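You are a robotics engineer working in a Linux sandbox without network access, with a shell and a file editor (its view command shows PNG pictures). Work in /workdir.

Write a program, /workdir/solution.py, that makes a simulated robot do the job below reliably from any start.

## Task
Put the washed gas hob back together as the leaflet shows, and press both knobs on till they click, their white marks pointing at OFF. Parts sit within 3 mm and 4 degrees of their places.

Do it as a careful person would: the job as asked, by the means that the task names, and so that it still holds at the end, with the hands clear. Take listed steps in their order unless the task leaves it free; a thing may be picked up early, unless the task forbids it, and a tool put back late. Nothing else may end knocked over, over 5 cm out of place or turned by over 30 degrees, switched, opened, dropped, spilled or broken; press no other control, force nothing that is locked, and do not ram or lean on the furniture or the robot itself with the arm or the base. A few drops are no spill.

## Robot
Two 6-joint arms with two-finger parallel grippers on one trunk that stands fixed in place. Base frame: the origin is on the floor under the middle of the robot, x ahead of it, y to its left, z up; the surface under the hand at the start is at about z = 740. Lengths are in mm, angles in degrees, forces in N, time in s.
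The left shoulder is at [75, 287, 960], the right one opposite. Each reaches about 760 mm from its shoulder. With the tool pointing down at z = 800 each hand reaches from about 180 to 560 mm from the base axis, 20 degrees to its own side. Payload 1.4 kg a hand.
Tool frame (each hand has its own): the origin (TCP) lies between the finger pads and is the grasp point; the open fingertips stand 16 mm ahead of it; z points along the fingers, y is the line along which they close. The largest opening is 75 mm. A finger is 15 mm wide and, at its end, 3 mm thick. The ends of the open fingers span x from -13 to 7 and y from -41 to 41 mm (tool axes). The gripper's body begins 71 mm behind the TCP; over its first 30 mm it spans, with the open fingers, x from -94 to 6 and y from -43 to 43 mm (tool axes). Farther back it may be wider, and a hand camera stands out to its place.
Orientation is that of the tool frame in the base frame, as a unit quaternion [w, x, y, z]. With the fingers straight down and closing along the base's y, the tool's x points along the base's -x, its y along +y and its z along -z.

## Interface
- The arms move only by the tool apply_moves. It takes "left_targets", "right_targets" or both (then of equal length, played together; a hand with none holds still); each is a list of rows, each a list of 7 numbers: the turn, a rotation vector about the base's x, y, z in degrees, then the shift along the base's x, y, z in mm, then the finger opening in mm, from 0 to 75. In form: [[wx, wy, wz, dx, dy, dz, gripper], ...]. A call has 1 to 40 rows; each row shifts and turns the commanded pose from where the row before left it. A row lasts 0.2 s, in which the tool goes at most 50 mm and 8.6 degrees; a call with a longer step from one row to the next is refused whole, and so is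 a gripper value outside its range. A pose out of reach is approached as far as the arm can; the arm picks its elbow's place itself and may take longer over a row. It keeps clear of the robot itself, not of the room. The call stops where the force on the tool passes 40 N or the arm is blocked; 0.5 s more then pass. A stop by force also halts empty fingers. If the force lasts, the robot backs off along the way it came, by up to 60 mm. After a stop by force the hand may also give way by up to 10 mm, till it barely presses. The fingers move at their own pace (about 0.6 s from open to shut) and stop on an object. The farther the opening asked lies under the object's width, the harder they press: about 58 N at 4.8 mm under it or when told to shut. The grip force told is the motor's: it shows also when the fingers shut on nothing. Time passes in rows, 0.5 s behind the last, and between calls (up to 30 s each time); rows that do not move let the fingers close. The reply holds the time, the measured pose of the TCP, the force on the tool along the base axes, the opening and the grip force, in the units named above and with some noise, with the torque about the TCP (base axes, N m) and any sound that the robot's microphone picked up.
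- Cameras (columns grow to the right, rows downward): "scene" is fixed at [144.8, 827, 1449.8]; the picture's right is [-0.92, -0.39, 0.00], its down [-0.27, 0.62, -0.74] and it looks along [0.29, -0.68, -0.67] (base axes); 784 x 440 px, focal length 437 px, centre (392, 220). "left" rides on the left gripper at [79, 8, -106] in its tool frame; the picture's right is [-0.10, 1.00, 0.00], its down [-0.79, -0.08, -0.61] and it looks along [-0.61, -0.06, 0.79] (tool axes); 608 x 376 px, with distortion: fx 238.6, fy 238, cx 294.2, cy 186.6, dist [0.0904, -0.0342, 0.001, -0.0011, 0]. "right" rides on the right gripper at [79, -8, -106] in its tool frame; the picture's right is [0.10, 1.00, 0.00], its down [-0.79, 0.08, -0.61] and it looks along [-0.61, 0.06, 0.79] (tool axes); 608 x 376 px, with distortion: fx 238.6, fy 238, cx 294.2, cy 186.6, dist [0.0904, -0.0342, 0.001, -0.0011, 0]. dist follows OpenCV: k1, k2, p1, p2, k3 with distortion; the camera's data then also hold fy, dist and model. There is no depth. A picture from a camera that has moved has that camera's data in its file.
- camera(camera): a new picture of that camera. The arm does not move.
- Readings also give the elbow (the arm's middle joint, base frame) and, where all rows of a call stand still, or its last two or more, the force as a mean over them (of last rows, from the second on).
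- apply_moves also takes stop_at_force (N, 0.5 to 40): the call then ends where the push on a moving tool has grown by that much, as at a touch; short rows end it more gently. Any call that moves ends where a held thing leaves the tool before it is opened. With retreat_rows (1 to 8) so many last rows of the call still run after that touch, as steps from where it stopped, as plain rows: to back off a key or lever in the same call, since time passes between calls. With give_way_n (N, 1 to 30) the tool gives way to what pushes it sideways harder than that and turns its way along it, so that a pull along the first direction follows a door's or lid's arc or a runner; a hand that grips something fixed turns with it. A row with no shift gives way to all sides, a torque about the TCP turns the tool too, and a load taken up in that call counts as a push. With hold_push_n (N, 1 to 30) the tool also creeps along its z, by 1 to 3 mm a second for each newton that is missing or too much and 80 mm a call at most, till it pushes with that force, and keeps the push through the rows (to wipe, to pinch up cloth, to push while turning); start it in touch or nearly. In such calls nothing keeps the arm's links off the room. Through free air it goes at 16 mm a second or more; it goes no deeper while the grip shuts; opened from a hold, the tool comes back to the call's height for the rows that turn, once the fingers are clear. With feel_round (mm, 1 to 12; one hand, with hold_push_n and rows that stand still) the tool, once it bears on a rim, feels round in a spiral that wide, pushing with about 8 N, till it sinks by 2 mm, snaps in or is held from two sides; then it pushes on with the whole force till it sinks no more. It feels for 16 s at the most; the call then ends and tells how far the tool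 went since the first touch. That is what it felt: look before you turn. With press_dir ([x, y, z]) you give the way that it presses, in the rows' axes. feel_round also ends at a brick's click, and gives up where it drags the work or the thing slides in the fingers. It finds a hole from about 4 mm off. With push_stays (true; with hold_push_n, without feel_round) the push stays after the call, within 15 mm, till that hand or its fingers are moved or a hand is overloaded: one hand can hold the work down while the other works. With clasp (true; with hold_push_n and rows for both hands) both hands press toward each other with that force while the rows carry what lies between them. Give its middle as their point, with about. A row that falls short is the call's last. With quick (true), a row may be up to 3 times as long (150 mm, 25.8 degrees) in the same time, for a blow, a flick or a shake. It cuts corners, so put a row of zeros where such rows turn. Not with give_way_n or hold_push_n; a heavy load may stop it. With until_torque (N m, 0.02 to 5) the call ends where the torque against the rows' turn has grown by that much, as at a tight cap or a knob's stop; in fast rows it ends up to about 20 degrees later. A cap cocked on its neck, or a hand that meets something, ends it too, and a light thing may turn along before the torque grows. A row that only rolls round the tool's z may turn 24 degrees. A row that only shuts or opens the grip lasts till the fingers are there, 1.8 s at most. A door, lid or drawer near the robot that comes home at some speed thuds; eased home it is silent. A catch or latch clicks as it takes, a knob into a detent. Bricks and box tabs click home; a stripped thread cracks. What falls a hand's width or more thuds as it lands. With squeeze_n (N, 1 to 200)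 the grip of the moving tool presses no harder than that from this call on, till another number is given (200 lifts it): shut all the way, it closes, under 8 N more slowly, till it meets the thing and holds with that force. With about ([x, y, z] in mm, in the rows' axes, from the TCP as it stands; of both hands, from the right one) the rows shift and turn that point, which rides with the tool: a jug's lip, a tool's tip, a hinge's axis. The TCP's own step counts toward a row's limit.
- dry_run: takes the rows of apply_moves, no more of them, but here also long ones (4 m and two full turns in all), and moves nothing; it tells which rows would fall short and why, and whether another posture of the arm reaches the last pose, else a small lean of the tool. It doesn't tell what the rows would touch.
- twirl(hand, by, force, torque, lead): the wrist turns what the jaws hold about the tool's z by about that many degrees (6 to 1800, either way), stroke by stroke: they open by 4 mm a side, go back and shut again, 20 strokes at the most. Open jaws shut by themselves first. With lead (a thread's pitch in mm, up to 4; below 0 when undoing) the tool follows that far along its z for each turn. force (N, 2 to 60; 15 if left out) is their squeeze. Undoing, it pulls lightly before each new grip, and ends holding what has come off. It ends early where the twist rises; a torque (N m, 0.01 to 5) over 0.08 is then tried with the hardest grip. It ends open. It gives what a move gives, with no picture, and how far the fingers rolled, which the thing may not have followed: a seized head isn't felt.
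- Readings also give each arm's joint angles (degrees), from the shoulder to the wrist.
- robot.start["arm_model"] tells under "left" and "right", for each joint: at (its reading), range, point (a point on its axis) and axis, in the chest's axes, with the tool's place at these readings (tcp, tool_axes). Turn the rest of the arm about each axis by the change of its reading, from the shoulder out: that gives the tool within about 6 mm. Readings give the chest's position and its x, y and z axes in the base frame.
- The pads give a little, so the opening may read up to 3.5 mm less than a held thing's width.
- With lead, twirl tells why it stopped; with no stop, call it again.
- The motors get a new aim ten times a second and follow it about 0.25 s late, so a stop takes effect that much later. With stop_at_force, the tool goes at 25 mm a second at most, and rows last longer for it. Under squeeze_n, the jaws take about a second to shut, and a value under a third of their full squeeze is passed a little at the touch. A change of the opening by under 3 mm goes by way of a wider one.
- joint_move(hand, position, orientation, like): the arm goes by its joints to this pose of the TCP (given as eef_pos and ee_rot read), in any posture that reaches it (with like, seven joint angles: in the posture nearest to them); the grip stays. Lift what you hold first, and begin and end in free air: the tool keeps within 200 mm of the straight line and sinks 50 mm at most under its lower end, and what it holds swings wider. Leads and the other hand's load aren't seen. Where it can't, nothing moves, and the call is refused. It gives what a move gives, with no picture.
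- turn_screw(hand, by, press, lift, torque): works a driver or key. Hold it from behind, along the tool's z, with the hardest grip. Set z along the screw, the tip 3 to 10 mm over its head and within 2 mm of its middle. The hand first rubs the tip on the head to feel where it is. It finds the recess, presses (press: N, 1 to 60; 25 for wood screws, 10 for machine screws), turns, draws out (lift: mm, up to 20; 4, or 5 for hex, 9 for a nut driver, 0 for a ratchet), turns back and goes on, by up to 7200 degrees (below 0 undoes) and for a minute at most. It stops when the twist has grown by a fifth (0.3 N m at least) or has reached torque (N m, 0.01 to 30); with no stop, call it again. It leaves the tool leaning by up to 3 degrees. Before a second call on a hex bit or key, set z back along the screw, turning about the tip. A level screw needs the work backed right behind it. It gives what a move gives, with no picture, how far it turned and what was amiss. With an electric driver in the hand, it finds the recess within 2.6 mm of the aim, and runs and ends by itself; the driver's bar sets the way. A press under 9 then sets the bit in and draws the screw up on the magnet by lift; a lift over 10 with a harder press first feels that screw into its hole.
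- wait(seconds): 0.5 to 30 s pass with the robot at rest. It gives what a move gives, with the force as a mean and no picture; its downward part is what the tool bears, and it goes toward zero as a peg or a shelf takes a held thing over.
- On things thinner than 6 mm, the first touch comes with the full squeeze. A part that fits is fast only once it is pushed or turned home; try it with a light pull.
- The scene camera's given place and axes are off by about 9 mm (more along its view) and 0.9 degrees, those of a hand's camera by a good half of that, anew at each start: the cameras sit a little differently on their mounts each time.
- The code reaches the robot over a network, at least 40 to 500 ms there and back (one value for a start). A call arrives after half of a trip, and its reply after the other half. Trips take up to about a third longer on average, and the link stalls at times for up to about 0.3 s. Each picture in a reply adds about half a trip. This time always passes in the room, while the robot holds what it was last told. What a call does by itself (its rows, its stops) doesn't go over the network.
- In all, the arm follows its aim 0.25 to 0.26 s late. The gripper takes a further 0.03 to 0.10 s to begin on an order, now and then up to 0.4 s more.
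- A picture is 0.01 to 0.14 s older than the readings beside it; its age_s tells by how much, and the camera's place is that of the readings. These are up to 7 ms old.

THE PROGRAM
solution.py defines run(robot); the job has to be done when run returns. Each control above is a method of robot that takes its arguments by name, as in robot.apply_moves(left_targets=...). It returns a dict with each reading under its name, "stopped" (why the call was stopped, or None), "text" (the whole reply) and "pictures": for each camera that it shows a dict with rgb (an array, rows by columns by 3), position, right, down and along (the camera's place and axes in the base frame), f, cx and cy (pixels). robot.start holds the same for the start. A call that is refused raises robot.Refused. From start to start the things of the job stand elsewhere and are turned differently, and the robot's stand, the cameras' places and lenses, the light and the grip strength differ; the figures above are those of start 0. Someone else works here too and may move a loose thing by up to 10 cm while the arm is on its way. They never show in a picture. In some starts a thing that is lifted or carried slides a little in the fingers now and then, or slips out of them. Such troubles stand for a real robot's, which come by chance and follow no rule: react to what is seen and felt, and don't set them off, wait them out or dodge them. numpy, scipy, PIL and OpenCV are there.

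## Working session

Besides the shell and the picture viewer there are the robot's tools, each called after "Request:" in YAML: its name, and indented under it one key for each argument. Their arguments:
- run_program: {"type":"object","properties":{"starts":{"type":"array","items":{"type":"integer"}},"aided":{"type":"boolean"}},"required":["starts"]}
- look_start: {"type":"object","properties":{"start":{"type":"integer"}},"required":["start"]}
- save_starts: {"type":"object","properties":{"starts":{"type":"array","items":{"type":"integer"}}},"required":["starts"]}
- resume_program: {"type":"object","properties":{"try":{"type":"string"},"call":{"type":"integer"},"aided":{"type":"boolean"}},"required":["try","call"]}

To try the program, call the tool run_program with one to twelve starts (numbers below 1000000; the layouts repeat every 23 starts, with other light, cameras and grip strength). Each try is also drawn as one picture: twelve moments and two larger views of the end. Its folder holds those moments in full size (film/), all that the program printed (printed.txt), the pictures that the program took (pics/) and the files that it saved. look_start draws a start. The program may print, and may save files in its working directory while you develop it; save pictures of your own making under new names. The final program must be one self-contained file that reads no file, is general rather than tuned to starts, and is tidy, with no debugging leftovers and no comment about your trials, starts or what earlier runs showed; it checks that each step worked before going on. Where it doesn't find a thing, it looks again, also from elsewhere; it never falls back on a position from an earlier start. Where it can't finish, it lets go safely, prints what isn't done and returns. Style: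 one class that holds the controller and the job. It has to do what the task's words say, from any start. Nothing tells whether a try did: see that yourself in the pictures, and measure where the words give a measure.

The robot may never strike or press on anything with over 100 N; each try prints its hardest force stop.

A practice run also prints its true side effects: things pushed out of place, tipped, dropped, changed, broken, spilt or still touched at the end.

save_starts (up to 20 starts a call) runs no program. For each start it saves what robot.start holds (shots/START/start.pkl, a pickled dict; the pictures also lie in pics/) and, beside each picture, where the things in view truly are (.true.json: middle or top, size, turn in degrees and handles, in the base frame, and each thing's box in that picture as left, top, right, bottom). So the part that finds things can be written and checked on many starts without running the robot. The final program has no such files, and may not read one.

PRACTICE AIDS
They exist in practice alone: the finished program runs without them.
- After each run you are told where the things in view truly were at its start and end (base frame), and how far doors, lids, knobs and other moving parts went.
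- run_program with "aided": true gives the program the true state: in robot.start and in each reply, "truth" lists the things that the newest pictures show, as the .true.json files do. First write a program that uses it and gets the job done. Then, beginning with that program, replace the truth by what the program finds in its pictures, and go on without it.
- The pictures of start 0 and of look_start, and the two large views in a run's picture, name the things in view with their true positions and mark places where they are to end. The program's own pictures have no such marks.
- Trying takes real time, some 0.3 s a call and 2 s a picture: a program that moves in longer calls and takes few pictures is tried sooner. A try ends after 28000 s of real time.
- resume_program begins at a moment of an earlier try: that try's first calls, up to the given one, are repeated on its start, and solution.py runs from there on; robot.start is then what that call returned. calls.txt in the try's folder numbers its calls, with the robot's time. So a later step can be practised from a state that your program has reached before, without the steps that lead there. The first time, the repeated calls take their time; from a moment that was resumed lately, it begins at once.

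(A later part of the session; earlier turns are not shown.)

```bash
cd /workdir && sed -n 1,520p solution.py
```

```text
"""Puts a gas hob back together with two soft arms.

The hand cameras fit edge models of the hob and its parts to each picture. The hob also serves as the
calibration target that tells where each hand truly is. Every part is picked, lined up over its seat by
sight, lowered and checked, in the order of the leaflet; the knobs are pressed on till they click.
A part that has been moved or has slipped is searched for and, if it has overturned, set upright again.
Where the spindles lie out of reach, the hob is drawn nearer for the last steps and pushed back afterwards.
"""
from functools import lru_cache
from types import SimpleNamespace

import cv2
import numpy as np
from scipy.spatial import ConvexHull, cKDTree
from scipy.spatial.transform import Rotation

# ---------------------------------------------------------------- poses (4 x 4 matrices, mm)


def unit(v):
    return v / np.maximum(np.linalg.norm(v, axis=-1, keepdims=True), 1e-12)


def rot(vector):
    """Rotation matrix of a rotation vector in radians."""
    return cv2.Rodrigues(np.asarray(vector, float))[0]


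def rotvec(matrix):
    return Rotation.from_matrix(matrix).as_rotvec()


def pose(at=(0, 0, 0), turn=None, yaw=0.0):
    out = np.eye(4)
    out[:3, :3] = rot([0, 0, np.radians(yaw)]) if turn is None else turn
    out[:3, 3] = at
    return out


def inv(p):
    return pose(-p[:3, :3].T @ p[:3, 3], p[:3, :3].T)


def apply(p, points):
    return np.asarray(points, float) @ p[:3, :3].T + p[:3, 3]


def lifted(p, height):
    return pose((0, 0, height)) @ p


def nudged(p, step):
    """The pose shifted by step[:3] and turned by step[3:], both in its own axes."""
    return p @ pose(step[:3], rot(step[3:6]))


def offset(a, b):
    """The step that nudges pose a to pose b."""
    d = inv(a) @ b
    return np.r_[d[:3, 3], rotvec(d[:3, :3])]


def yaw_of(p):
    return np.degrees(np.arctan2(p[1, 0] - p[0, 1], p[0, 0] + p[1, 1]))


def lean_of(p):
    return np.degrees(np.arccos(np.clip(p[2, 2], -1, 1)))


def wrap(angle, period=360.0):
    return (angle + period / 2) % period - period / 2


def jacobian(place_of, x):
    """How the pose place_of(x) is nudged by each element of x."""
    place = place_of(x)
    return np.array([offset(place, place_of(x + step)) for step in np.eye(len(x)) * 1e-5]).T * 1e5


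def spread(mm, degrees):
    """Information matrix of a pose with these standard deviations along and about its axes."""
    return np.diag(1 / np.r_[np.ones(3) * mm, np.radians(np.ones(3) * degrees)] ** 2)


# ---------------------------------------------------------------- solid models

BLACK, GLOSS, BRASS, METAL, PLATE, WHITE, HAND, NOTHING = range(8)
SHADE = np.array([0, 1, 1, 2, 2, 3, 0, 2])      # the surfaces ranked by brightness


def lathe(tone, profile, at=(0, 0), faint=()):
    """A turned body of one tone, or one a stretch. Its (r, z) profile runs anticlockwise; faint corners don't show."""
    return SimpleNamespace(tone=tone, profile=np.array(profile, float), at=np.array(at, float), faint=faint)


def hull(tone, corners, pitch=3.0):
    """A convex body around these corners."""
    return SimpleNamespace(tone=tone, corners=np.array(corners, float), pitch=pitch)


def box(tone, xs, ys, zs, yaw=0.0, pitch=3.0):
    return hull(tone, apply(pose(yaw=yaw), [(x, y, z) for x in xs for y in ys for z in zs]), pitch)


def solid(*bodies):
    """Joins bodies to a model: faces to cast rays on, and points with tangents along its edges."""
    cones, planes, points, tangents = [], [], [], []
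    for body in bodies:
        if hasattr(body, "profile"):
            for i, (r, z) in enumerate(body.profile):
                if r > 0 and i not in body.faint:
                    a = np.linspace(0, 2 * np.pi, int(16 + 1.5 * r + .01), endpoint=False) + .1
                    points.append(np.c_[body.at[0] + r * np.cos(a), body.at[1] + r * np.sin(a), z + 0 * a])
                    tangents.append(np.c_[-np.sin(a), np.cos(a), 0 * a])
            tones = np.broadcast_to(body.tone, len(body.profile) - 1)
            cones += [[*body.at, *a, *b, tone] for a, b, tone in zip(body.profile, body.profile[1:], tones)]
            continue
        shell = ConvexHull(body.corners)
        planes.append((np.unique(shell.equations.round(6), axis=0), body.tone))
        edges = {tuple(sorted(set(shell.simplices[i]) & set(shell.simplices[j])))
                 for i, near in enumerate(shell.neighbors) for j in near
                 if shell.equations[i, :3] @ shell.equations[j, :3] < .999}
        for a, b in (body.corners[list(e)] for e in sorted(edges)):
            count = int(np.linalg.norm(b - a) / body.pitch + .51)
            points.append(a + (b - a) * (np.arange(count)[:, None] + .5) / max(count, 1))
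            tangents.append(np.tile(unit(b - a), (count, 1)))
    points = np.vstack(points)
    centre = (points.min(0) + points.max(0)) / 2
    return SimpleNamespace(cones=np.array(cones).reshape(-1, 7), planes=planes, points=points, centre=centre,
                           tangents=np.vstack(tangents), radius=np.linalg.norm(points - centre, axis=1).max() + 3)


def edges_of(model, eye):
    """Points and tangents of the model's edges and of its outlines as seen from eye."""
    points, tangents = [model.points], [model.tangents]
    for x, y, r0, z0, r1, z1, _ in model.cones[model.cones[:, 5] - model.cones[:, 3] > 2.2]:
        cosine = (r0 + (r1 - r0) * (eye[2] - z0) / (z1 - z0)) / np.hypot(eye[0] - x, eye[1] - y)
        if abs(cosine) < 1:
            count = int((z1 - z0) / 1.5 + .01)
            share = (np.arange(count)[:, None] + .5) / count
            for a in np.arctan2(eye[1] - y, eye[0] - x) + np.arccos(cosine) * np.array([-1, 1]):
                low = np.array([x + r0 * np.cos(a), y + r0 * np.sin(a), z0])
                high = np.array([x + r1 * np.cos(a), y + r1 * np.sin(a), z1])
                points.append(low + share * (high - low))
                tangents.append(np.tile(unit(high - low), (count, 1)))
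    return np.vstack(points), np.vstack(tangents)


def cast(model, eye, rays):
    """For each ray from eye: how many ray lengths away it meets the model, and the tone there."""
    depth, tone = np.full(len(rays), np.inf), np.full(len(rays), NOTHING)
    near = np.linalg.norm(np.cross(unit(rays), model.centre - eye), axis=1) < model.radius
    if not near.any():
        return depth, tone
    rays, hits, tones = rays[near], [], []
    with np.errstate(divide="ignore", invalid="ignore"):
        if len(model.cones):
            x, y, r0, z0, r1, z1, cone_tones = model.cones.T
            dx, dy, dz = rays.T[:, :, None]
            ex, ey, ez = eye[0] - x, eye[1] - y, eye[2] - z0
            flat = z1 == z0
            slope = (r1 - r0) / np.where(flat, 1, z1 - z0)
            r = r0 + slope * ez
            a, b = dx * dx + dy * dy - (slope * dz) ** 2, dx * ex + dy * ey - slope * dz * r
            root = np.sqrt(b * b - a * (ex * ex + ey * ey - r * r))
            t = np.where(flat, -ez / dz, (-b - np.sign(z1 - z0) * root) / a)
            share = np.where(flat, (np.hypot(ex + t * dx, ey + t * dy) - r0) / (r1 - r0), (ez + t * dz) / (z1 - z0))
            hits.append(np.where((t > 0) & (share >= 0) & (share <= 1), t, np.inf))
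            tones += list(cone_tones)
        for planes, plane_tone in model.planes:
            rate = rays @ planes[:, :3].T
            t = -(planes[:, :3] @ eye + planes[:, 3]) / rate
            enter, leave = np.where(rate < 0, t, -np.inf).max(1), np.where(rate >= 0, t, np.inf).min(1)
            hits.append(np.where((enter < leave) & (enter > 0), enter, np.inf)[:, None])
            tones.append(plane_tone)
    hits = np.hstack(hits)
    depth[near] = hits.min(1)
    tone[near] = np.where(np.isfinite(depth[near]), np.array(tones, int)[hits.argmin(1)], NOTHING)
    return depth, tone


def cast_all(things, xy):
    """Depth and tone at these image-plane points; things are (model, pose in the camera) pairs."""
    rays = np.c_[xy, np.ones(len(xy))]
    depth, tone = np.full(len(xy), np.inf), np.full(len(xy), NOTHING)
    for model, place in things:
        d, t = cast(model, inv(place)[:3, 3], rays @ place[:3, :3])
        tone, depth = np.where(d < depth, t, tone), np.minimum(d, depth)
    return depth, tone


# ---------------------------------------------------------------- fitting models to pictures


def camera_pose(picture):
    u, _, vt = np.linalg.svd(np.array([picture["right"], picture["down"], picture["along"]]).T)
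    return pose(picture["position"], u @ vt)


def develop(picture):
    """A picture made ready for measuring: a grey plane, one in which even gleaming brass is dark, and the lens."""
    rgb = cv2.GaussianBlur(np.asarray(picture["rgb"], np.float32), (0, 0), .6)
    light = np.maximum(np.percentile(rgb[:len(rgb) // 2], 75, axis=(0, 1)), .6 * np.percentile(rgb, 90, axis=(0, 1)))
    rgb *= 140 / np.maximum(light, 20).astype(np.float32)
    return SimpleNamespace(rgb=rgb, grey=rgb @ np.float32([.3, .5, .2]), blue=rgb @ np.float32([-.6, -.15, 1]),
                           f=np.array([picture["f"], picture.get("fy", picture["f"])]),
                           centre=np.array([picture["cx"], picture["cy"]]), dist=picture.get("dist", np.zeros(5)))


def pixels(view, xy):
    """Pixel places of image-plane points (x / z, y / z)."""
    k1, k2, p1, p2, k3 = view.dist
    x, y = xy[..., 0], xy[..., 1]
    r2 = np.minimum(x * x + y * y, 2.6)
    scale = 1 + r2 * (k1 + r2 * (k2 + r2 * k3))
    bent = np.stack([x * scale + 2 * p1 * x * y + p2 * (r2 + 2 * x * x),
                     y * scale + 2 * p2 * x * y + p1 * (r2 + 2 * y * y)], -1)
    return bent * view.f + view.centre


def unbend(view, uv):
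    """Image-plane points of pixel places."""
    xy = (uv - view.centre) / view.f
    for _ in range(8):
        xy = xy + .9 * (uv - pixels(view, xy)) / view.f
    return xy


def in_frame(view, uv, margin=3):
    return ((uv > margin) & (uv < np.array(view.grey.shape[::-1]) - 1 - margin)).all(-1)


def sample(plane, uv):
    return cv2.remap(plane, uv.astype(np.float32), None, cv2.INTER_LINEAR, borderMode=cv2.BORDER_REPLICATE)


def flatten(place, points, tangents):
    """Image-plane places and normals of edge points, and their depths."""
    p, t = apply(place, points), tangents @ place[:3, :3].T
    xy = p[:, :2] / np.maximum(p[:, 2:], 1)
    along = unit(t[:, :2] - xy * t[:, 2:])
    return xy, np.c_[-along[:, 1], along[:, 0]], p[:, 2]


def visible_edges(view, model, place, others, clearance=3.0):
    """The model's edge points that the camera sees, with the sense of the contrast expected across them."""
    points, tangents = edges_of(model, inv(place)[:3, 3])
    xy, normals, z = flatten(place, points, tangents)
    index = np.flatnonzero((z > 20) & in_frame(view, pixels(view, xy)))
    xy, normals, z = xy[index], normals[index] / view.f[0], z[index]
    sides = np.vstack([xy - .7 * normals, xy + .7 * normals])
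    depth, tone = (a.reshape(2, -1) for a in cast_all([(model, place), *others], sides))
    own = cast_all([(model, place)], np.vstack([xy, sides]))[0].reshape(3, -1)
    wide = np.vstack([xy - clearance * normals, xy + clearance * normals])
    cover = cast_all(others, wide)[0].reshape(2, -1)
    sense = np.sign(SHADE[tone[1]] - SHADE[tone[0]])
    keep = (own[0] > z - .8) & (np.abs(own[1:] - z).min(0) < 4 + z / 40) & (cover.min(0) > z - 2)
    keep &= (depth.max(0) > z - 4) & (SHADE[tone].max(0) > 0)
    index = index[keep]
    return SimpleNamespace(index=index, points=points[index], tangents=tangents[index], sense=sense[keep],
                           brass=((tone == BRASS).any(0) & (SHADE[tone].min(0) > 0))[keep],
                           sure=np.where((sense == 0) | (SHADE[tone].max(0) < 2), .3, 1)[keep])


def share_in_frame(view, model, place):
    return in_frame(view, pixels(view, flatten(place, model.points, model.tangents)[0])).mean()


def share_in_sight(view, model, place, others):
    """The share of the model's edges in the picture that these other things leave in sight."""
    left, whole = (len(visible_edges(view, model, place, things).points) for things in (others, ()))
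    return left / max(whole, 1)


def edge_profiles(view, edges, place, reach):
    """The contrast in the expected sense along each edge point's normal, at half-pixel steps."""
    xy, normals, _ = flatten(place, edges.points, edges.tangents)
    steps = np.arange(-2 * reach - 2, 2 * reach + 3) / 2
    uv = pixels(view, xy[:, None] + normals[:, None] * steps[:, None] / view.f[0])
    values = np.where(edges.brass[:, None], sample(view.blue, uv), sample(view.grey, uv))
    slope = (values[:, 2:] - values[:, :-2]) * in_frame(view, uv[:, 1:-1], 0)
    return xy, normals, steps[1:-1], np.where(edges.sense[:, None] == 0, np.abs(slope), slope * edges.sense[:, None])


def match_edges(view, edges, place, reach):
    """Where each edge lies in the picture (image plane), its normal, and the weight of that find."""
    xy, normals, steps, slope = edge_profiles(view, edges, place, reach)
    left, mid, right = slope[:, :-2], slope[:, 1:-1], slope[:, 2:]
    merit = np.where((mid >= left) & (mid > right) & (mid > 2.5), np.sqrt(np.abs(mid)), 0)
    merit *= np.exp(-.5 * (steps[1:-1] / (.7 * reach)) ** 2)
    best = np.arange(len(xy)), merit.argmax(1)
    bend = np.minimum(left[best] - 2 * mid[best] + right[best], -1e-6)
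    shift = steps[1:-1][best[1]] + np.clip(.25 * (left[best] - right[best]) / bend, -.5, .5)
    weight = (merit[best] > 0) * np.clip(mid[best] / 14, 0, 1) * np.where(edges.sense == 0, .6, 1)
    return xy + normals * shift[:, None] / view.f[0], normals, weight


def edge_errors(view, place, points, found, normals):
    """Pixel distances from model points to their finds, and their rates with a nudge of the pose."""
    p = apply(place, points)
    xy = p[:, :2] / p[:, 2:]
    rate = np.c_[normals, -(normals * xy).sum(1)] * view.f[0] / p[:, 2:] @ place[:3, :3]
    return ((found - xy) * normals).sum(1) * view.f[0], np.c_[rate, np.cross(points, rate)]


def fit(view, model, place, prior, others=(), reaches=(8, 5, 3, 2, 2), start=None):
    """Fits the model's pose in the camera to the picture's edges, held to `place` by the information `prior`.

    Gives the pose, the information that the picture adds, and the share and count of edge points that agree.
    """
    now = place if start is None else start
    failed = SimpleNamespace(place=now, info=np.zeros((6, 6)), share=0.0, count=0, seen=0)
    for reach in reaches:
        edges = visible_edges(view, model, now, others)
        if len(edges.points) < 8:
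            return failed
        found, normals, weight = match_edges(view, edges, now, reach)
        swell = 0.0     # blur moves every dark-to-light edge a little toward one side
        for scale in np.array([.6, .4, .3, .25]) * reach:
            error, rate = edge_errors(view, now, edges.points, found, normals)
            error, rate = error - swell * edges.sense, np.c_[rate, edges.sense]
            w = weight / (1 + (error / scale) ** 2) ** 2 * .25 / scale ** 2
            info = rate.T @ (rate * w[:, None])
            info[6, 6] += 25
            pull = rate.T @ (w * error) + np.r_[prior @ offset(now, place), -25 * swell]
            step = np.linalg.solve(info + np.pad(prior, (0, 1)), pull)
            now, swell = nudged(now, step), swell + step[6]
    agree = (np.abs(error) < 1) & (weight > .15)
    return SimpleNamespace(place=now, info=info[:6, :6] - np.outer(info[6, :6], info[6, :6]) / info[6, 6],
                           share=np.average(agree, weights=edges.sure), count=agree.sum(), seen=len(agree))


def slopes(view, others, brass):
    """The picture's brightness slopes, cut to a length under 1, and zero where these known things are in sight."""
    smooth = cv2.GaussianBlur(view.blue if brass else view.grey, (0, 0), 1.0)
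    slope = np.dstack([cv2.Sobel(smooth, cv2.CV_32F, 1, 0), cv2.Sobel(smooth, cv2.CV_32F, 0, 1)]) / 8
    slope /= np.sqrt((slope ** 2).sum(2, keepdims=True) + 2.0 ** 2)
    return cv2.copyMakeBorder((slope * uncovered(view, others)[..., None])[1:-1, 1:-1], 1, 1, 1, 1, cv2.BORDER_CONSTANT)


def uncovered(view, things):
    """A mask of the pixels in which none of these things is in sight."""
    rows, columns = view.grey.shape
    uv = np.stack(np.meshgrid(np.arange(1.5, columns, 4), np.arange(1.5, rows, 4)), -1)
    free = np.isinf(cast_all(things, unbend(view, uv.reshape(-1, 2)))[0]).reshape(uv.shape[:2])
    return cv2.erode(cv2.resize(np.uint8(free), (columns, rows), interpolation=cv2.INTER_NEAREST), np.ones((5, 5)))


def scan(view, slope, model, place, span):
    """Slides the model over a level plane. Gives how well it matches at best (up to 1), and that pose."""
    edges = visible_edges(view, model, place, ())
    if len(edges.points) < 16:
        return 0.0, place
    some = np.linspace(0, len(edges.points) - 1, 56).astype(int)
    normals, sense = flatten(place, edges.points[some], edges.tangents[some])[1], edges.sense[some]
    steps = np.arange(-span, span, np.linalg.norm(place[:3, 3]) / 110)
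    shifts = np.stack(np.meshgrid(steps, steps), -1).reshape(-1, 2) @ view.camera[:2, :3]
    p = np.float32(apply(place, edges.points[some])) + np.float32(shifts)[:, None]
    found = sample(slope, pixels(view, p[..., :2] / np.maximum(p[..., 2:], 1)))
    across = found[..., 0] * normals[:, 0] + found[..., 1] * normals[:, 1]
    along = found[..., 1] * normals[:, 0] - found[..., 0] * normals[:, 1]
    score = np.average(across * np.where(sense == 0, across, np.abs(across) * sense) - along ** 2, 1, edges.sure[some])
    return score.max(), pose(shifts[score.argmax()]) @ place


def dark_spots(view, others):
    """Image-plane places of the most marked small spots that are darker than all around them."""
    light, depths = np.log(view.grey + 10), []
    for radius in (4, 6, 9, 13, 18):
        circle = cv2.circle(np.zeros((2 * radius + 1,) * 2, np.uint8), (radius, radius), radius, 1)
        around = cv2.erode(cv2.GaussianBlur(light, (0, 0), 1), circle)
        depths.append(around - cv2.GaussianBlur(light, (0, 0), radius / 4))
    depth = cv2.GaussianBlur(np.max(depths, axis=0), (0, 0), 1) * uncovered(view, others)
    rows, columns = np.nonzero((depth == cv2.dilate(depth, np.ones((11, 11)))) & (depth > .15))
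    return unbend(view, np.c_[columns, rows][np.argsort(-depth[rows, columns])[:40]])


# ---------------------------------------------------------------- the hob and its parts

TABLE, PLATE_HEIGHT = 740.0, 51.0
HOB_HALF = np.array([190.0, 122.5])
UPSIDE_DOWN = np.diag([1.0, -1.0, -1.0])

# The hob's frame: the origin in the middle of its plate, x to the right and y to the back, as in the leaflet.
BURNERS = [(-93.0, 36.0), (93.0, 36.0)]
SPINDLES = [(-93.0, -86.0), (93.0, -86.0)]
SOCKETS = np.array([(x + 66 * i, y + 66 * j) for x, y in BURNERS for i, j in ((1, 1), (-1, 1), (-1, -1), (1, -1))])
HOB = solid(box(PLATE, (-187, 187), (-120, 120), (-39, 0), pitch=9),
            *[lathe(METAL, [(24, 0), (24, 17.5), (22.5, 19), (bore + 1, 19), (bore, 18), (bore, 0)], at, (2, 3, 5))
              for at, bore in zip(BURNERS, (16.2, 11.55))],
            *[lathe(BLACK, [(9.3, 0), (9.3, 6.4), (5.1, 6.4), (5.1, 0)], at) for at in SOCKETS],
            *[lathe([METAL, METAL, BRASS, BRASS], [(12.4, 0), (11, 7), (3, 7), (3, 21.7), (0, 21.7)], at)
              for at in SPINDLES])

RING = solid(lathe([BLACK, BLACK, GLOSS, BLACK, GLOSS, BLACK],
                   [(25.1, 0), (51.7, 0), (56, 16), (52.8, 16), (48.9, 3), (25.1, 3), (25.1, 0)], faint=(6,)))
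BEZEL = solid(lathe(METAL, [(13, 0), (20, 0), (19, 9), (13, 9), (13, 0)], faint=(0,)))
KNOB = solid(lathe(BLACK, [(0, 0), (16.85, 0), (15.7, 17.35), (0, 17.35)]),
             hull(BLACK, [(i * x, j * y, z) for i in (1, -1) for j in (1, -1) for x, y, z in (
                 (5.35, 13.7, 17.35), (4.15, 14.9, 17.35),
                 (5.35, 13.7, 28.6), (4.15, 14.9, 28.6), (4.15, 13.7, 29.8))], pitch=1.5),
             box(WHITE, (-2.15, 2.15), (1.9, 13.65), (29.25, 30), pitch=1.2))
SUPPORT = solid(*[body for yaw in range(0, 360, 90) for body in (
    box(BLACK, (-69.6, 69.6), (62.3, 69.6), (25.4, 33.6), yaw, pitch=4),
    box(BLACK, (-3, 3), (34.6, 69.3), (35.3, 49.5), yaw),
    lathe(BLACK, [(0, 0), (2.5, 0), (3.9, 2), (3.9, 25.4)], apply(pose(yaw=yaw), (66, 66, 0))[:2], faint=(3,)))])


def crown(radius, spigot, bore):
    profile = [(bore, 0), (spigot, 0), (spigot, 8.2), (radius, 8.2), (radius, 19), (bore, 19), (bore, 0)]
    return solid(lathe(BRASS, profile, faint=(0, 2)))


def cap(radius, spigot):
    profile = [(0, 0), (spigot, 0), (spigot, 7.1), (radius, 7.1), (radius, 14.8), (.6 * radius, 15.8), (0, 16.5)]
    return solid(lathe(BLACK, profile, faint=(2, 5)))


def kind(name, model, weight, seats, level, engage, width, tip, grips=((0, 0, 0),), period=0):
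    """One kind of part, with its weight in newtons.

    seats, level: where its underside belongs, in the hob's frame.
    engage: how far above that it first meets its seat.
    width, tip, grips: its width between the fingers, how high the fingertips stand over its underside,
        and the spots where it can be gripped (ahead and to the left of its middle, as the hand faces; the hand's roll).
    period: the turn after which it looks the same; 0 for a round part.
    """
    return SimpleNamespace(name=name, model=model, weight=weight, seats=[pose((*at, level)) for at in seats],
                           engage=engage, width=width, tip=tip, grips=grips, period=period, brass="crown" in name,
                           height=model.points[:, 2].max(), radius=np.hypot(*model.points[:, :2].T).max(),
                           pivot=np.array([0, 0, tip + 5]), opening=min(width + (22 if width > 10 else 16), 75))


KINDS = [
    kind("drip ring", RING, 1.1, BURNERS, 0, 19, 3.5, 5.5, grips=((0, 51.4, -15), (0, -51.4, 15))),
    kind("large burner crown", crown(29, 15.2, 12.7), 1.5, BURNERS[:1], 11, 8, 58, 7),
    kind("small burner crown", crown(22, 10.5, 8.4), 1.0, BURNERS[1:], 11, 8, 44, 9.7),
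    kind("large burner cap", cap(29.3, 12), 1.6, BURNERS[:1], 23, 7, 59, 7.8),
    kind("small burner cap", cap(22.3, 7.6), 1.0, BURNERS[1:], 23, 7, 45, 7.8),
    kind("pan support", SUPPORT, 4.4, BURNERS, 0, 6.5, 6, 32, grips=((-47, 0, 0),), period=90),
    kind("knob bezel", BEZEL, 0.3, SPINDLES, 0, 7, 40, 1.5),
    kind("hob knob", KNOB, 0.4, SPINDLES, 9, 13, 33, 6.5, period=360),
]
STEPS = [(kind, index) for kind in KINDS for index in range(len(kind.seats))]


def underside(kind, place):
    """How high the lowest point of a part at this pose is."""
    return apply(place, kind.model.points)[:, 2].min()


def levelled(kind, place):
    """The pose made level, unless the part leans markedly."""
    return pose(place[:3, 3], yaw=yaw_of(place)) if np.radians(lean_of(place)) * kind.radius < 4 else place


def tumbles(kind, lean):
    """The ways in which a part may lie with its axis so many degrees off the vertical, as poses on the origin."""
    count = int(np.sin(np.radians(lean)) * (30 if kind.radius > 50 else 16)) + 1
    for way in np.linspace(0, 2 * np.pi, count, endpoint=False):
        tipped = pose(turn=rot(np.radians(lean) * np.array([np.cos(way), np.sin(way), 0])))
        for yaw in {0: [0], 90: range(-40, 50, 10), 360: range(0, 180, 45)}[kind.period]:
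            place = tipped @ pose(-kind.model.centre, yaw=yaw)
            yield lifted(place, -underside(kind, place))


def near_misses(kind):
    """The ways in which a part may lie that has fallen onto its seat, as poses in the seat's frame."""
    ways = [pose((out, 0, height), rot([0, np.radians(lean), 0]))
            for out, height, lean in ((12, kind.engage, 0), (24, kind.engage, 0), (40, 0, 30), (50, -5, -15))]
    ways += [way @ pose((0, 0, kind.height), UPSIDE_DOWN) for way in ways if kind.radius < 50]
    return [pose(yaw=turn) @ way @ pose(yaw=-turn) for way in ways for turn in range(0, 360, 30)]


def hob_guesses(view, others):
    """Poses of the hob in the camera that would explain eight dark spots as its sockets."""
    camera, spots = view.camera, dark_spots(view, others)
    rays = np.c_[spots, np.ones(len(spots))] @ camera[:3, :3].T
    flat = (rays[:, 0] + 1j * rays[:, 1]) * (camera[2, 3] - TABLE - PLATE_HEIGHT) / np.maximum(-rays[:, 2], .05)
    sockets, matches = SOCKETS @ [1, 1j], {}
    for i, j in np.argwhere(np.abs(np.abs(flat[:, None] - flat) - 135) < 35):
        for k in range(4):
            laid = flat[i] + (sockets - sockets[k]) * (flat[j] - flat[i]) / (sockets[(k + 1) % 4] - sockets[k])
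            gaps = np.abs(laid[:, None] - flat)
            nearest = tuple(np.where(gaps.min(1) < 20, gaps.argmin(1), -1))
            matches[nearest] = max(np.maximum(1 - (gaps.min(1) / 25) ** 2, 0).sum(), matches.get(nearest, 0))
    guesses = []
    for nearest in map(np.array, sorted(matches, key=matches.get, reverse=True)[:4]):
        if (nearest >= 0).sum() >= 4:
            points = np.c_[SOCKETS, np.full(8, 4.0)][nearest >= 0]
            _, turn, at = cv2.solvePnP(points, spots[nearest[nearest >= 0]], np.eye(3), None, flags=cv2.SOLVEPNP_SQPNP)
            guess = pose(at.ravel(), rot(turn.ravel()))
            guesses += [guess, guess @ pose((0, 2 * BURNERS[0][1], 0), yaw=180)]
    return guesses


def mark_fits(view, place):
    """Whether the picture allows a knob's white mark to be on that end of its bar where this pose has it."""
    p = apply(place, [[(x, end * y, 30) for x in (-1, 0, 1) for y in (5, 8, 11)] for end in (1, -1)])
    here, opposite = sample(view.grey, pixels(view, p[..., :2] / p[..., 2:])).mean(1)
    return here > opposite - 10 or inv(place)[2, 3] < 50


def spigot_contrast(view, kind, place):
    """How much darker the picture is where a cap's spigot would show its flank, if that side faced the camera."""
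    eye = inv(place)[:3, 3]
    out, height = np.linspace([.15 * kind.radius, 11], [.6 * kind.radius, 4], 12).T
    ways = np.arctan2(eye[1], eye[0]) + np.radians(np.arange(-40, 41, 10))
    p = apply(place, [np.c_[out * np.cos(way), out * np.sin(way), 11 + height * np.sign(eye[2])] for way in ways])
    profile = sample(view.grey, pixels(view, p[..., :2] / p[..., 2:])).mean(0) + 5
    return np.log(min(profile[:4].max(), profile[-4:].max()) / profile[3:-3].min())


def colour_fits(view, kind, place, others):
    """Whether the picture shows this kind's colour where the part would be."""
    if kind.model is SUPPORT:
        return True
    steps = np.linspace(-1.5, 1.5, 21) * kind.radius
    p = apply(place, kind.model.centre) + [(x, y, 0) for x in steps for y in steps]
```

```bash
cd /workdir && sed -n 520,1000p solution.py
```

```text
    p = apply(place, kind.model.centre) + [(x, y, 0) for x in steps for y in steps]
    xy = p[:, :2] / np.maximum(p[:, 2:], 1)
    xy = xy[in_frame(view, pixels(view, xy))]
    own, other = cast_all([(kind.model, place)], xy)[0], cast_all(others, xy)[0]
    if (own < other).sum() < 5 or np.isinf(own).sum() < 5:
        return False
    rgb = sample(view.rgb, pixels(view, xy)[None])[0]
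    red, green, blue = (rgb[own < other] / np.percentile(rgb[np.isinf(own)], 70, axis=0)).T
    if kind.model is BEZEL and np.median(green) < .4 or kind.model is KNOB and np.median(green) > .55:
        return False
    return kind.brass == (np.median(red - blue - .16 * (red + blue)) > .03)


# ---------------------------------------------------------------- the arms

DOWN = np.diag([-1.0, 1.0, -1.0])
SHOULDER_OFFSET, UPPER_ARM, FOREARM, FOREARM_CRANK, WRIST = 20.0, 264.0, 252.2, np.radians(13.76), 74.0
WRIST_TO_TCP = np.array([44.0, 0.0, 167.0])
# The elbow is kept well bent, since a stretched arm is unsteady and falls short of its readings.
JOINT_LOW, JOINT_HIGH = np.radians([[-100, -30, 31, -88, -88, -118], [100, 118, 168, 88, 88, 118]])


def facing(azimuth, tilt):
    """The tool's axes: pointing down, then tilted forward and swung to the azimuth."""
    return rot([0, 0, np.radians(azimuth)]) @ rot([0, -np.radians(tilt), 0]) @ DOWN


def forward(shoulder, q):
    """The tool's pose at joint angles q (swing, shoulder, elbow, pitch, roll, twist)."""
    bends = np.array([q[1], q[1] + q[2] - FOREARM_CRANK, q[1] + q[2] + q[3]])
    links = np.array([UPPER_ARM, FOREARM, WRIST])
    swing = rot([0, 0, q[0]])
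    axes = swing @ rot([0, bends[2] - np.pi, 0]) @ rot([q[4], 0, 0]) @ rot([0, 0, q[5]]) @ DOWN
    wrist = swing @ [SHOULDER_OFFSET + links @ np.sin(bends), 0, links @ np.cos(bends)]
    return pose(shoulder + wrist + axes @ WRIST_TO_TCP, axes)


def inverse(shoulder, tool):
    """The joint angles for a pose of the tool; beyond reach, the elbow's falls under its range."""
    x, y, z = tool[:3, 3] - tool[:3, :3] @ WRIST_TO_TCP - shoulder
    swing = np.arctan2(y, x)
    m = rot([0, 0, -swing]) @ tool[:3, :3] @ DOWN
    pitch = np.pi + np.arctan2(m[0, 2], m[2, 2])
    out, up = np.hypot(x, y) - SHOULDER_OFFSET - WRIST * np.sin(pitch), z - WRIST * np.cos(pitch)
    cosine = (out * out + up * up - UPPER_ARM ** 2 - FOREARM ** 2) / (2 * UPPER_ARM * FOREARM)
    bend = np.arccos(np.clip(cosine, -1, 1))
    lift = np.arctan2(out, up) - np.arctan2(FOREARM * np.sin(bend), UPPER_ARM + FOREARM * np.cos(bend))
    elbow = bend + FOREARM_CRANK - max(cosine - 1, 0)
    return np.array([swing, lift, elbow, pitch - lift - elbow, -np.arcsin(m[1, 2]), np.arctan2(m[1, 0], m[1, 1])])


# An arm's calibration: what lies between its readings and the truth, with the values and spreads expected.
# OFFSETS, SAG and PLAY act on the joints; BASE, MOUNT and LOCAL nudge the shoulder, the camera and the tool.
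OFFSETS, SAG, PLAY, BASE, MOUNT, LOCAL, LENGTH = (*[slice(6 * i, 6 * i + 6) for i in range(6)], 36)
EXPECTED = np.r_[np.zeros(12), np.radians([-.15, 0, 0, 0, -.07, 0]), np.zeros(18), -2.0]
DOUBT = np.r_[np.radians([1, 1, 1, 3.5, 3.5, 3.5]),
              np.radians([0, .3, .3, .5, .3, 0]),
              np.radians([.08, .03, .03, .08, .08, .1]),
              30, 30, 10, np.radians([1, 1, 6]),
              3.5, 3.5, 8, np.radians([.5, .5, .5]),
              .5, .5, .5, np.radians([.12, .12, .12]),
              3.0]
SURPRISE = np.r_[np.zeros(18), 3, 3, 0, np.radians([0, 0, .7]), np.zeros(6), 3, 3, 3, np.radians([.4, .4, .4]), 0]
PLAY_WIDTH = np.radians(.15)
STIFFNESS = np.array([80, 80, 80, 10, 10, 10]) * 1000.0      # N mm for each radian that a joint is off its aim


def levers(q):
    """A measure of the arm's own weight on each joint."""
    upper, fore, hand = np.sin([q[1], q[1] + q[2] - FOREARM_CRANK, q[1] + q[2] + q[3]])
    return np.array([0, upper + fore + .4 * hand, fore + .4 * hand, hand, np.sin(q[4]), 0])


def friction_lag(q):
    """By how much each moving joint trails its aim."""
    return np.radians([.24, .17 + .33 * levers(q)[1], .33, .47, .43, .38])


def yielding(q, point, heading=(0, 0, -1)):
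    """How far the joints give way for each newton that pulls at this point of the tool."""
    rates = forward(0, q)[:3, :3] @ jacobian(lambda angles: forward(0, angles) @ pose(point), q)[:3]
    return heading @ rates / STIFFNESS


def droop(q, play, x):
    """By how much the true joint angles lie above their readings."""
    return x[OFFSETS] + x[SAG] * levers(q) + x[PLAY] * play


def true_tool(arm, q, x):
    """The tool's true pose at the joint readings q, by the calibration x."""
    tool = forward(0, q + droop(q, arm.play, x)) @ pose((0, 0, x[LENGTH]))
    return nudged(pose(arm.shoulder), x[BASE]) @ nudged(tool, x[LOCAL])


def joints_for(arm, tool):
    """The joint readings at which the tool truly has this pose."""
    x = arm.calibration
    tool = inv(nudged(pose(arm.shoulder), x[BASE])) @ tool @ inv(nudged(pose((0, 0, x[LENGTH])), x[LOCAL]))
    q = inverse(0, tool)
    return q - droop(q - x[OFFSETS], arm.play, x)


def rates_of(arm, frame):
    """How a frame that rides on the tool shifts and turns with each joint, along and about the world's axes."""
    axes = (true_tool(arm, arm.q, arm.calibration) @ frame)[:3, :3]
    return np.kron(np.eye(2), axes) @ jacobian(lambda q: true_tool(arm, q, arm.calibration) @ frame, arm.q)


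def room_in_joints(q):
    """Degrees from the nearest joint limit."""
    return np.degrees(np.minimum(q - JOINT_LOW, JOINT_HIGH - q).min(-1))


FINGERTIP, PAD = 16.4, np.array([-1.0, 0.0, 10.0])
HAND_BODY = solid(box(HAND, (-94, 7), (-66, 66), (-102, -57), pitch=80))
BODY_FRONT, BODY_SIDE, BODY_TOP = 162, 450, 863         # the plate that carries the arms
BODY = solid(box(HAND, (-100, BODY_FRONT + 5), (-BODY_SIDE, BODY_SIDE), (820, BODY_TOP + 2), pitch=500))


@lru_cache(maxsize=200)
def fingers(opening):
    tip = [(6, 0, 16.4), (6, 2.6, 16.4), (-6.1, 0, 15.4), (6, 7.4, -10.8), (6, 0, -10.8), (-20, 1, -2)]
    root = [(-6.1, 0, 15.4), (6, 7.4, -10.8), (6, 0, -10.8), (6, 22.4, -46.4), (6, 24.2, -59), (6, 3, -59),
            (-48.5, 1.5, -23), (-66, 3, -38), (-66, 3, -59)]
    return solid(*[hull(HAND, [(x, side * (y + opening / 2), z) for x, y, z in corners])
                   for side in (1, -1) for corners in (tip, root)])


def hand_balls(arm, opening):
    """Balls (x, y, z, radius) that stand for the hand; the first twelve make the ends of the fingers."""
    finger = [(5, 1.5, 15, 1.5), (-6, 1.5, 15, 1.5), (4, 3, 3, 2.5), (-17, 2, 6, 2), (2, 4, -10, 4), (-27, 2, -3, 2),
              (0, 8, -24, 7), (-3, 12, -42, 10), (-38, 3, -13, 3), (-48, 3, -23, 3), (-64, 4, -40, 4)]
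    body = [(x, y, z, 12) for x in (-84, -44, -4) for y in (-54, -18, 18, 54) for z in (-70, -95)]
    camera = [(*arm.mount[:3, 3] + [9, 0, -13], 22), (40, 0, -110, 16)]
    motor = [(-44, 0, -130, 42), (-44, 0, -175, 42)]
    both = [(x, side * (y + opening / 2), z, r) for x, y, z, r in finger for side in (1, -1)]
    return np.array(both + body + camera + motor)


def wrist_ball(q):
    """The ball, in the tool's frame, that stands for the motor ahead of the wrist."""
    return [*(rot([0, 0, -q[5]]) @ [60, 0, 0] @ DOWN - WRIST_TO_TCP), 48]


def grasp_pose(kind, stand, bearing, tilt, grip):
    """The tool's pose for gripping a part that stands at this pose."""
    axes, t = facing(0, tilt), np.radians(tilt)
    spot = stand @ pose(yaw=bearing) @ pose((*grip[:2], kind.tip), rot([np.radians(grip[2]), 0, 0]))
    return spot @ pose((-(axes @ PAD)[0], 0, FINGERTIP * np.cos(t) + 6 * abs(np.sin(t))), axes)


# ---------------------------------------------------------------- the controller and the job

BEARINGS = np.arange(0, 360, 10)
TILTS = np.array([-26, -19, -12, -5, 3, 11, 20, 27, 34, 40, 45, 50, 55, 60])
LEVELS = TABLE, TABLE + PLATE_HEIGHT
FREE_SIGHT = unit(np.array([0, -.36, 1]))       # a line of sight that the fingers leave free
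LYING_FLAT, LYING_ANYHOW = spread((5, 5, 1.5), (.7, .7, 8)), spread((5, 5, 3), (6, 6, 8))
SNUG, SLID_ON_TABLE = spread(.7, 1), spread((15, 15, 1), (.3, .3, 8))
STILL = np.radians([.04, .06, .08, .08, .1, .25])       # joint steps too small to bother with
RUN_UP = np.radians(.9)         # a joint sticks and jumps over shorter ways than this
MOST_BIAS = np.radians([.6, 1.2, 1.5, 1.8, 1, 1])
SHOULDER = np.eye(6)[1]
RELAY_COST = 4.0
OVERTURNED = 52         # the lean from which a small part has to be set upright before it can be put in place
# What it costs to bring an overturned part to the hob's edge at a lean (below 0: with its top toward the hand).
RIGHTING_COST = [-180, -172, -165, -135, -120, -40, 10, 45, 60, 165, 172], [9, 9, 40, 8, 2, 0, 0, 6, 40, 40, 9]
HOB_END = 159           # how far from its middle a hand takes hold of the hob
KNOB_REACH = 595        # from a shoulder, for a hand that has to come down behind the pan supports
MOUNT_GUESSES = [(x, y, z) for x, y in ((0, 0), (6, 0), (-6, 0), (0, 6), (0, -6)) for z in range(-24, 25, 8)]

# What each arm looks at first: a point (outward, away, up from the hob's middle), distance, swing and tilt.
SURVEY = [(20, 0, 0, 270, -25, 25), (70, -20, 0, 230, 25, 35), (40, -40, 0, 260, 0, 10),
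          (110, -200, -50, 310, 0, 5), (340, -180, -50, 310, 0, 5), (330, 50, -50, 310, -15, 15)]


def clearest(finds):
    return max(finds, key=lambda found: found.quality)


class HobAssembly:
    """Puts the hob together. A step that goes wrong raises RuntimeError, and its part is tried anew."""

    def __init__(self, robot):
        self.robot = robot
        self.arms = [self.new_arm("left", 1), self.new_arm("right", -1)]
        self.hob = None         # the hob's pose; all other poses are measured against it
        self.front = None       # the same, turned so that its y points away from the robot
        self.home = None        # that pose as it was at first
        self.hob_moved = False  # whether the hob's pose is only guessed, since a hand has moved it
        self.wall = -BODY_SIDE - 10     # the wall on the right is no nearer than the robot's plate and the parts allow
        self.parts = []
        self.spots = []         # places on the table where a part has lain
        self.lost_at = None     # where a part was last known to be before it went missing
        self.tried = []         # grasps already tried on the part in work
        self.clicked = False    # whether the last thing heard of a knob was that it took hold

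    def new_arm(self, name, side):
        arm = SimpleNamespace(name=name, side=side, shoulder=np.array([60.0, 300 * side, 960]), opening=75, load=None,
                              calibration=EXPECTED.copy(), doubt=np.diag(DOUBT ** 2), sightings=0, finger_sightings=0,
                              play=np.zeros(6), bias=np.radians([0, -.14, 0, -.07, 0, 0]), parked=False, astray=False)
        arm.q = self.joints_in(self.robot.start, arm)
        arm.command = forward(0, arm.q)
        arm.width = self.robot.start[name + "_gripper_width"]
        arm.last_look = forward(arm.shoulder, arm.q)
        arm.mount = inv(arm.last_look) @ camera_pose(self.robot.start["pictures"][name])
        return arm

    # ------------------------------------------------------------ moving

    @staticmethod
    def joints_in(reply, arm):
        """The arm's joint angles in a reply, sharpened by the finer reading of the tool's position."""
        a = reply[arm.name + "_joint angles"]
        q = np.radians([-arm.side * a[0], a[1], a[3], a[4], arm.side * (a[5] - 90), arm.side * a[6]])
        miss = apply(inv(forward(arm.shoulder, q)), reply[arm.name + "_eef_pos"])
        return q + np.linalg.pinv(jacobian(lambda angles: forward(0, angles), q)[:3], .1) @ miss

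    @staticmethod
    def note_joints(arm, q):
        arm.play, arm.q = np.clip(arm.play + (q - arm.q) / PLAY_WIDTH, -1, 1), q

    def tool(self, arm):
        return true_tool(arm, arm.q, arm.calibration)

    def send(self, arm, aims):
        """Leads the arm's command through these joint angles, a row each, in steps as the robot will round them."""
        rows = []
        for aim in aims:
            goal = forward(0, aim)
            turn, shift = np.degrees(rotvec(goal[:3, :3] @ arm.command[:3, :3].T)), (goal - arm.command)[:3, 3]
            pieces = int(max(np.linalg.norm(turn) / 8, np.linalg.norm(shift) / 45)) + 1
            turn, shift = (turn / pieces).round(2), (shift / pieces).round(1)
            axes = rot(np.radians(pieces * turn)) @ arm.command[:3, :3]
            arm.command = pose(arm.command[:3, 3] + pieces * shift, axes)
            rows += [[*turn.tolist(), *shift.tolist(), float(arm.opening)]] * pieces
        for first in range(0, len(rows), 40):
            trouble = self.heed(arm, self.robot.apply_moves(**{arm.name + "_targets": rows[first:first + 40]}))
            if trouble:
                raise RuntimeError(f"the {arm.name} arm was stopped: {trouble}")
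            if arm.load is not None and not self.is_gripped(arm, arm.load):
                raise RuntimeError(f"the {arm.load.kind.name} has slipped out of the fingers")

    def heed(self, arm, reply):
        """Takes the readings from a move's reply, and tells why the move fell short, if it did."""
        self.listen(reply)
        self.note_joints(arm, self.joints_in(reply, arm))
        arm.posture, arm.width = reply[arm.name + "_joint angles"], reply[arm.name + "_gripper_width"]
        arm.parked = False
        trouble = reply["stopped"] or next((key for key in reply if "hand out of reach" in key), None)
        if trouble:
            arm.command, arm.astray = forward(0, arm.q), True
        return trouble

    def rebase(self, arm):
        """After a stop the arm's command is only roughly known; this commands its present pose outright."""
        arm.command, arm.astray = forward(0, arm.q), False
        turn = np.roll(Rotation.from_matrix(arm.command[:3, :3]).as_quat(), 1)
        self.heed(arm, self.robot.joint_move(hand=arm.name, position=(arm.shoulder + arm.command[:3, 3]).tolist(),
                                             orientation=turn.tolist(), like=list(map(float, arm.posture))))

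    def listen(self, reply):
        sounds = str(reply.get("heard"))
        if "snap" in sounds or "pop" in sounds:
            self.clicked = sounds.rfind("snap") > sounds.rfind("pop")
        return reply

    def relax(self, arm, push=0.0):
        """Eases the aims to where the joints are, so that the hand presses down with no more than so many newtons."""
        self.send(arm, np.linspace(inverse(0, arm.command), arm.q + arm.bias + push * yielding(arm.q, PAD), 8))

    def set_fingers(self, arm, opening, **squeeze):
        arm.opening, rows = opening, [[0, 0, 0, 0, 0, 0, float(opening)]] * 2
        self.heed(arm, self.robot.apply_moves(**{arm.name + "_targets": rows}, **squeeze))

    @staticmethod
    def bearing(arm, q):
        """The aim that holds the joints at these angles, with the load that the hand bears."""
        return q + arm.bias - (0 if arm.load is None else arm.load.kind.weight * yielding(q, arm.grip[:3, 3]))

    def drive(self, arm, waypoints, pace=24, free=True):
        """Moves by the joints through the waypoints, each aimed ahead by its friction, its play and its bias.

        In free air, what a joint misses at the end corrects its bias.
        """
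        if arm.astray:
            self.rebase(arm)
        aims = []
        for goal in waypoints:
            sense = np.sign(goal - arm.q) * (np.abs(goal - arm.q) > STILL)
            step = np.abs(sense) * (goal - arm.q - arm.calibration[PLAY] * (sense - arm.play))
            way = [forward(0, arm.q + share * step) for share in np.linspace(0, 1, 7)]
            count = int(6 * max(max(np.linalg.norm(d[:3]) / pace, np.linalg.norm(d[3:]) / np.radians(pace / 5.5))
                                for d in map(offset, way, way[1:]))) + 1 + 2 * sense.any()
            first, last = (self.bearing(arm, q) + sense * friction_lag(q) for q in (arm.q, arm.q + step))
            aims += [first + (last - first) * (1 - np.cos(np.pi * k / count)) / 2 for k in range(1, count + 1)]
            self.note_joints(arm, arm.q + step)
        end = arm.q
        self.send(arm, aims + aims[-1:])
        if free and np.linalg.norm((forward(0, end) - forward(0, arm.q))[:3, 3]) > 28:
            self.relax(arm)
            raise RuntimeError(f"the {arm.name} hand is held up on its way")
        if free:
            arm.bias = np.clip(arm.bias + .4 * (end - arm.q) * (np.abs(step) > RUN_UP / 2), -MOST_BIAS, MOST_BIAS)

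    def trim(self, arm, frame, shift, turn=None):
        """Shifts a frame on the tool a little sideways, and turns it, by the wrist, which is finer than the arm."""
        rates, step = rates_of(arm, frame), np.zeros(6)
        if turn is None:
            step[3:5] = np.linalg.solve(rates[:2, 3:5], shift)
        else:
            step[3:] = np.linalg.solve(rates[[0, 1, 5], 3:], [*shift, np.radians(turn)])
        step *= np.abs(step) > STILL
        run_up = np.sign(step) * np.maximum(np.abs(step), RUN_UP)
        self.drive(arm, [arm.q + step - run_up, arm.q + step], pace=8)

    def rise(self, arm, height):
        """Goes straight up. A heavy load sinks a little at the end, or the arm trails so far that it seems blocked."""
        extras = (6, 0) if arm.load is not None and arm.load.kind.weight > 3 else (0,)
        self.drive(arm, [self.reachable(arm, lifted(self.tool(arm), height + extra)) for extra in extras], pace=8)

    def reachable(self, arm, tool):
        """Joint angles for this pose, or for one drawn back toward the shoulder as far as the arm needs."""
        back = unit((arm.shoulder - tool[:3, 3]) * [1, 1, 0])
        for distance in range(0, 400, 4):
            q = joints_for(arm, pose(back * distance) @ tool)
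            if q[2] > JOINT_LOW[2] + np.radians(6):
                break
        return np.clip(q, JOINT_LOW + np.radians(3), JOINT_HIGH - np.radians(3))

    def travel(self, arm, goal):
        """Goes up, across and down to a pose, no higher than needed to keep clear of everything."""
        for other in self.arms:
            if other is not arm and not other.parked and self.hob is not None:
                self.park(other)
        self.cross(arm, goal)

    def cross(self, arm, goal):
        start, ways = self.tool(arm), []
        for height in np.arange(min(start[2, 3], goal[2, 3]), max(start[2, 3], goal[2, 3], 1000) + 1, 12):
            a, b = (self.reachable(arm, lifted(p, max(height - p[2, 3], 0))) for p in (start, goal))
            tools = [true_tool(arm, a + share * (b - a), arm.calibration) for share in np.linspace(0, 1, 25)]
            gaps = self.clearance(arm, tools, max(arm.width, arm.opening), walls=False)
            ways.append(((np.maximum(28 - gaps, 0) ** 2).sum(), a, b))
            if gaps.min() > 28:
                break
        _, a, b = min(ways, key=lambda way: way[0])
        self.drive(arm, [a, b, self.reachable(arm, goal)], pace=24 if arm.load is None else 18)

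    def park(self, arm):
        middle = 0 if self.hob is None else self.hob[1, 3] / 2
        self.cross(arm, pose((220, max(middle + 380 * arm.side, self.wall + 110), 1020), facing(20 * arm.side, 15)))
        arm.parked = True

    def obstacles(self, *but):
        """A search tree of points on the known parts and on what stands up from the hob."""
        things = [apply(part.place, part.kind.model.points) for part in self.parts
                  if all(part is not other for other in but)]
        return cKDTree(np.vstack([apply(self.hob, HOB.points[HOB.points[:, 2] > 8]), *things]))

    def clearance(self, arm, tools, opening, gripped=None, walls=True):
        """For each pose of the tool, the gap between the hand with its load and all else but the part to be gripped."""
        tools, balls = np.array(tools), hand_balls(arm, opening)
        if self.hob is None:
            return np.full(len(tools), np.inf)
        if arm.load is not None:
            points = apply(arm.grip, arm.load.kind.model.points[::5])
            balls = np.vstack([balls, np.c_[points, np.zeros(len(points))]])
        q = np.array([joints_for(arm, tool) for tool in tools])
        balls = np.tile(np.vstack([balls, np.zeros(4)]), (len(q), 1, 1))
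        balls[:, -1] = [wrist_ball(angles) for angles in q]
        p, own = (np.einsum("nij,nkj->nki", t[:, :3, :3], balls[..., :3]) + t[:, None, :3, 3]
                  for t in (tools, np.array([forward(arm.shoulder, angles) for angles in q])))
        x, y, z = np.moveaxis(apply(inv(self.front), p), -1, 0)
        if gripped is not None:
            z[:, :12] += 14     # fingertips are meant to come close to what the part lies on
        things = self.obstacles(gripped, arm.load).query(p, distance_upper_bound=80)[0]
        hob = np.linalg.norm(np.maximum([np.abs(x) - HOB_HALF[0], np.abs(y) - HOB_HALF[1], z], 0), axis=0)
        body = np.linalg.norm(np.maximum([own[..., 0] - BODY_FRONT, own[..., 2] - BODY_TOP], 0), axis=0)
        leaflet = np.maximum(.87 * (HOB_HALF[1] - y) + .5 * (z + PLATE_HEIGHT), np.abs(x) - 270)
        gaps = [z + PLATE_HEIGHT, hob, body, leaflet, things] + [p[..., 1] - self.wall, 660 - np.abs(x)] * walls
        return (np.min(gaps, axis=0) - balls[..., 3]).min(1)

    def strain(self, arm, tools, point, opening, gripped=None):
        """What speaks against each pose: joints near their limits, things near the hand, the point out of sight."""
        q = np.array([joints_for(arm, lifted(tool, 15)) for tool in tools])
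        room, gap = room_in_joints(q), np.zeros(len(q))
        if (room > 8).any():
            gap[room > 8] = self.clearance(arm, np.array(tools)[room > 8], opening, gripped)
        x, _, z, _ = (np.array(tools) @ arm.mount[:, 3] + [0, 0, 30, 0]).T
        sight = x + (point[0] - 30 - x) * np.maximum(z - BODY_TOP, 0) / np.maximum(z - point[2], 1)
        trunk = -arm.side * np.degrees(q[:, 0]) - 70       # swung farther inward, the arm meets the trunk
        cost = (np.maximum([(30 - room) / 12, (16 - gap) / 6, (BODY_FRONT + 10 - sight) / 6, trunk], 0) ** 2).sum(0)
        cost += 20 * (gap < 1) + ((q[:, [0, 4, 5]] / [1.5, .8, 1.5]) ** 2).sum(1)
        return np.where((room > 8) & (gap > -3), cost, np.inf)

    # ------------------------------------------------------------ seeing

    def look(self, arm):
        """Takes a picture with the hand's camera and calibrates the arm on what it shows of the hob."""
        picture = self.listen(self.robot.camera(camera=arm.name))["pictures"][arm.name]
        view, tool = develop(picture), camera_pose(picture) @ inv(arm.mount)
        view.arm, view.q = arm, inverse(arm.shoulder, tool)
        moved = offset(arm.last_look, tool)
        fade = np.ones(len(DOUBT))
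        fade[LOCAL] = .85 * np.exp(-np.linalg.norm(moved[:3]) / 80 - np.linalg.norm(moved[3:]) / .3)
        arm.calibration, arm.last_look = arm.calibration * fade, tool
        arm.doubt = arm.doubt * np.outer(fade, fade) + np.diag(DOUBT ** 2 * (1 - fade ** 2))
        self.place_camera(view)
        if arm.finger_sightings < 5 and arm.width > 70:
            self.calibrate_on_fingers(view)
        if self.hob_moved:
            self.track_hob(view)
        else:
            self.calibrate_on_hob(view)
        return view

    @staticmethod
    def camera_at(view, x):
        return true_tool(view.arm, view.q, x) @ nudged(view.arm.mount, x[MOUNT])

    def place_camera(self, view):
        arm = view.arm
        view.camera, view.tool = self.camera_at(view, arm.calibration), inv(nudged(arm.mount, arm.calibration[MOUNT]))
        view.robot = [(fingers(round(arm.width * 2) / 2), view.tool), (HAND_BODY, view.tool), (BODY, inv(view.camera))]

    def scenery(self, view, but=None, hob=True):
        """The known things in a picture, with their poses in the camera."""
        arm, things = view.arm, list(view.robot)
        if hob:
            things.append((HOB, inv(view.camera) @ self.hob))
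        for part in self.parts:
            if part is not but:
                place = view.tool @ arm.grip if part is arm.load else inv(view.camera) @ part.place
                things.append((part.kind.model, place))
        return things

    @staticmethod
    def expectation(arm, place_of):
        """A pose that depends on the calibration, and the information matrix of that forecast."""
        rates = jacobian(place_of, arm.calibration)
        return place_of(arm.calibration), np.linalg.inv(rates @ arm.doubt @ rates.T)

    def learn(self, view, place_of, found, trust=1.0):
        """A Kalman update of the arm's calibration by a pose found in the picture."""
        arm, x, info = view.arm, view.arm.calibration, found.info * trust
        for _ in range(2):
            rates = jacobian(place_of, x)
            spreads = rates @ arm.doubt @ rates.T
            miss = offset(place_of(x), found.place) + rates @ (x - arm.calibration)
            x = arm.calibration + arm.doubt @ rates.T @ np.linalg.solve(spreads, miss)
        doubt = arm.doubt - arm.doubt @ rates.T @ np.linalg.solve(np.eye(6) + info @ spreads, info) @ rates @ arm.doubt
        arm.calibration, arm.doubt = x, (doubt + doubt.T) / 2
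        self.place_camera(view)

    def calibrate_on_fingers(self, view):
        def tool_in_camera(x):
            return inv(nudged(view.arm.mount, x[MOUNT]))
        arm, model = view.arm, view.robot[0][0]
        place, prior = self.expectation(arm, tool_in_camera)
        if not arm.finger_sightings:
            tries = [fit(view, model, place, prior, [(HAND_BODY, start)], (16, 10, 6, 4, 3, 2), start)
                     for start in (inv(arm.mount @ pose(shift)) for shift in MOUNT_GUESSES)]
            view.tool = max(tries, key=lambda found: found.share).place
        found = fit(view, model, place, prior, [(HAND_BODY, view.tool)], (6, 4, 3, 2), view.tool)
        if found.share > .6:
            self.learn(view, tool_in_camera, found, trust=.3)
            arm.finger_sightings += 1
        self.place_camera(view)

    def calibrate_on_hob(self, view):
        def hob_in_camera(x):
            return inv(self.camera_at(view, x)) @ self.hob
        arm, others = view.arm, self.scenery(view, hob=False)
        if self.hob is None and not self.discover_hob(view):
            return
        place, prior = self.expectation(arm, hob_in_camera)
        found = fit(view, HOB, place, prior, others, (4, 3, 2, 2) if arm.sightings > 5 else (9, 6, 4, 3, 2, 2))
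        if found.share < .8 and arm.sightings < 6:
            tries = [fit(view, HOB, place, prior, others, start=guess) for guess in hob_guesses(view, others)
```

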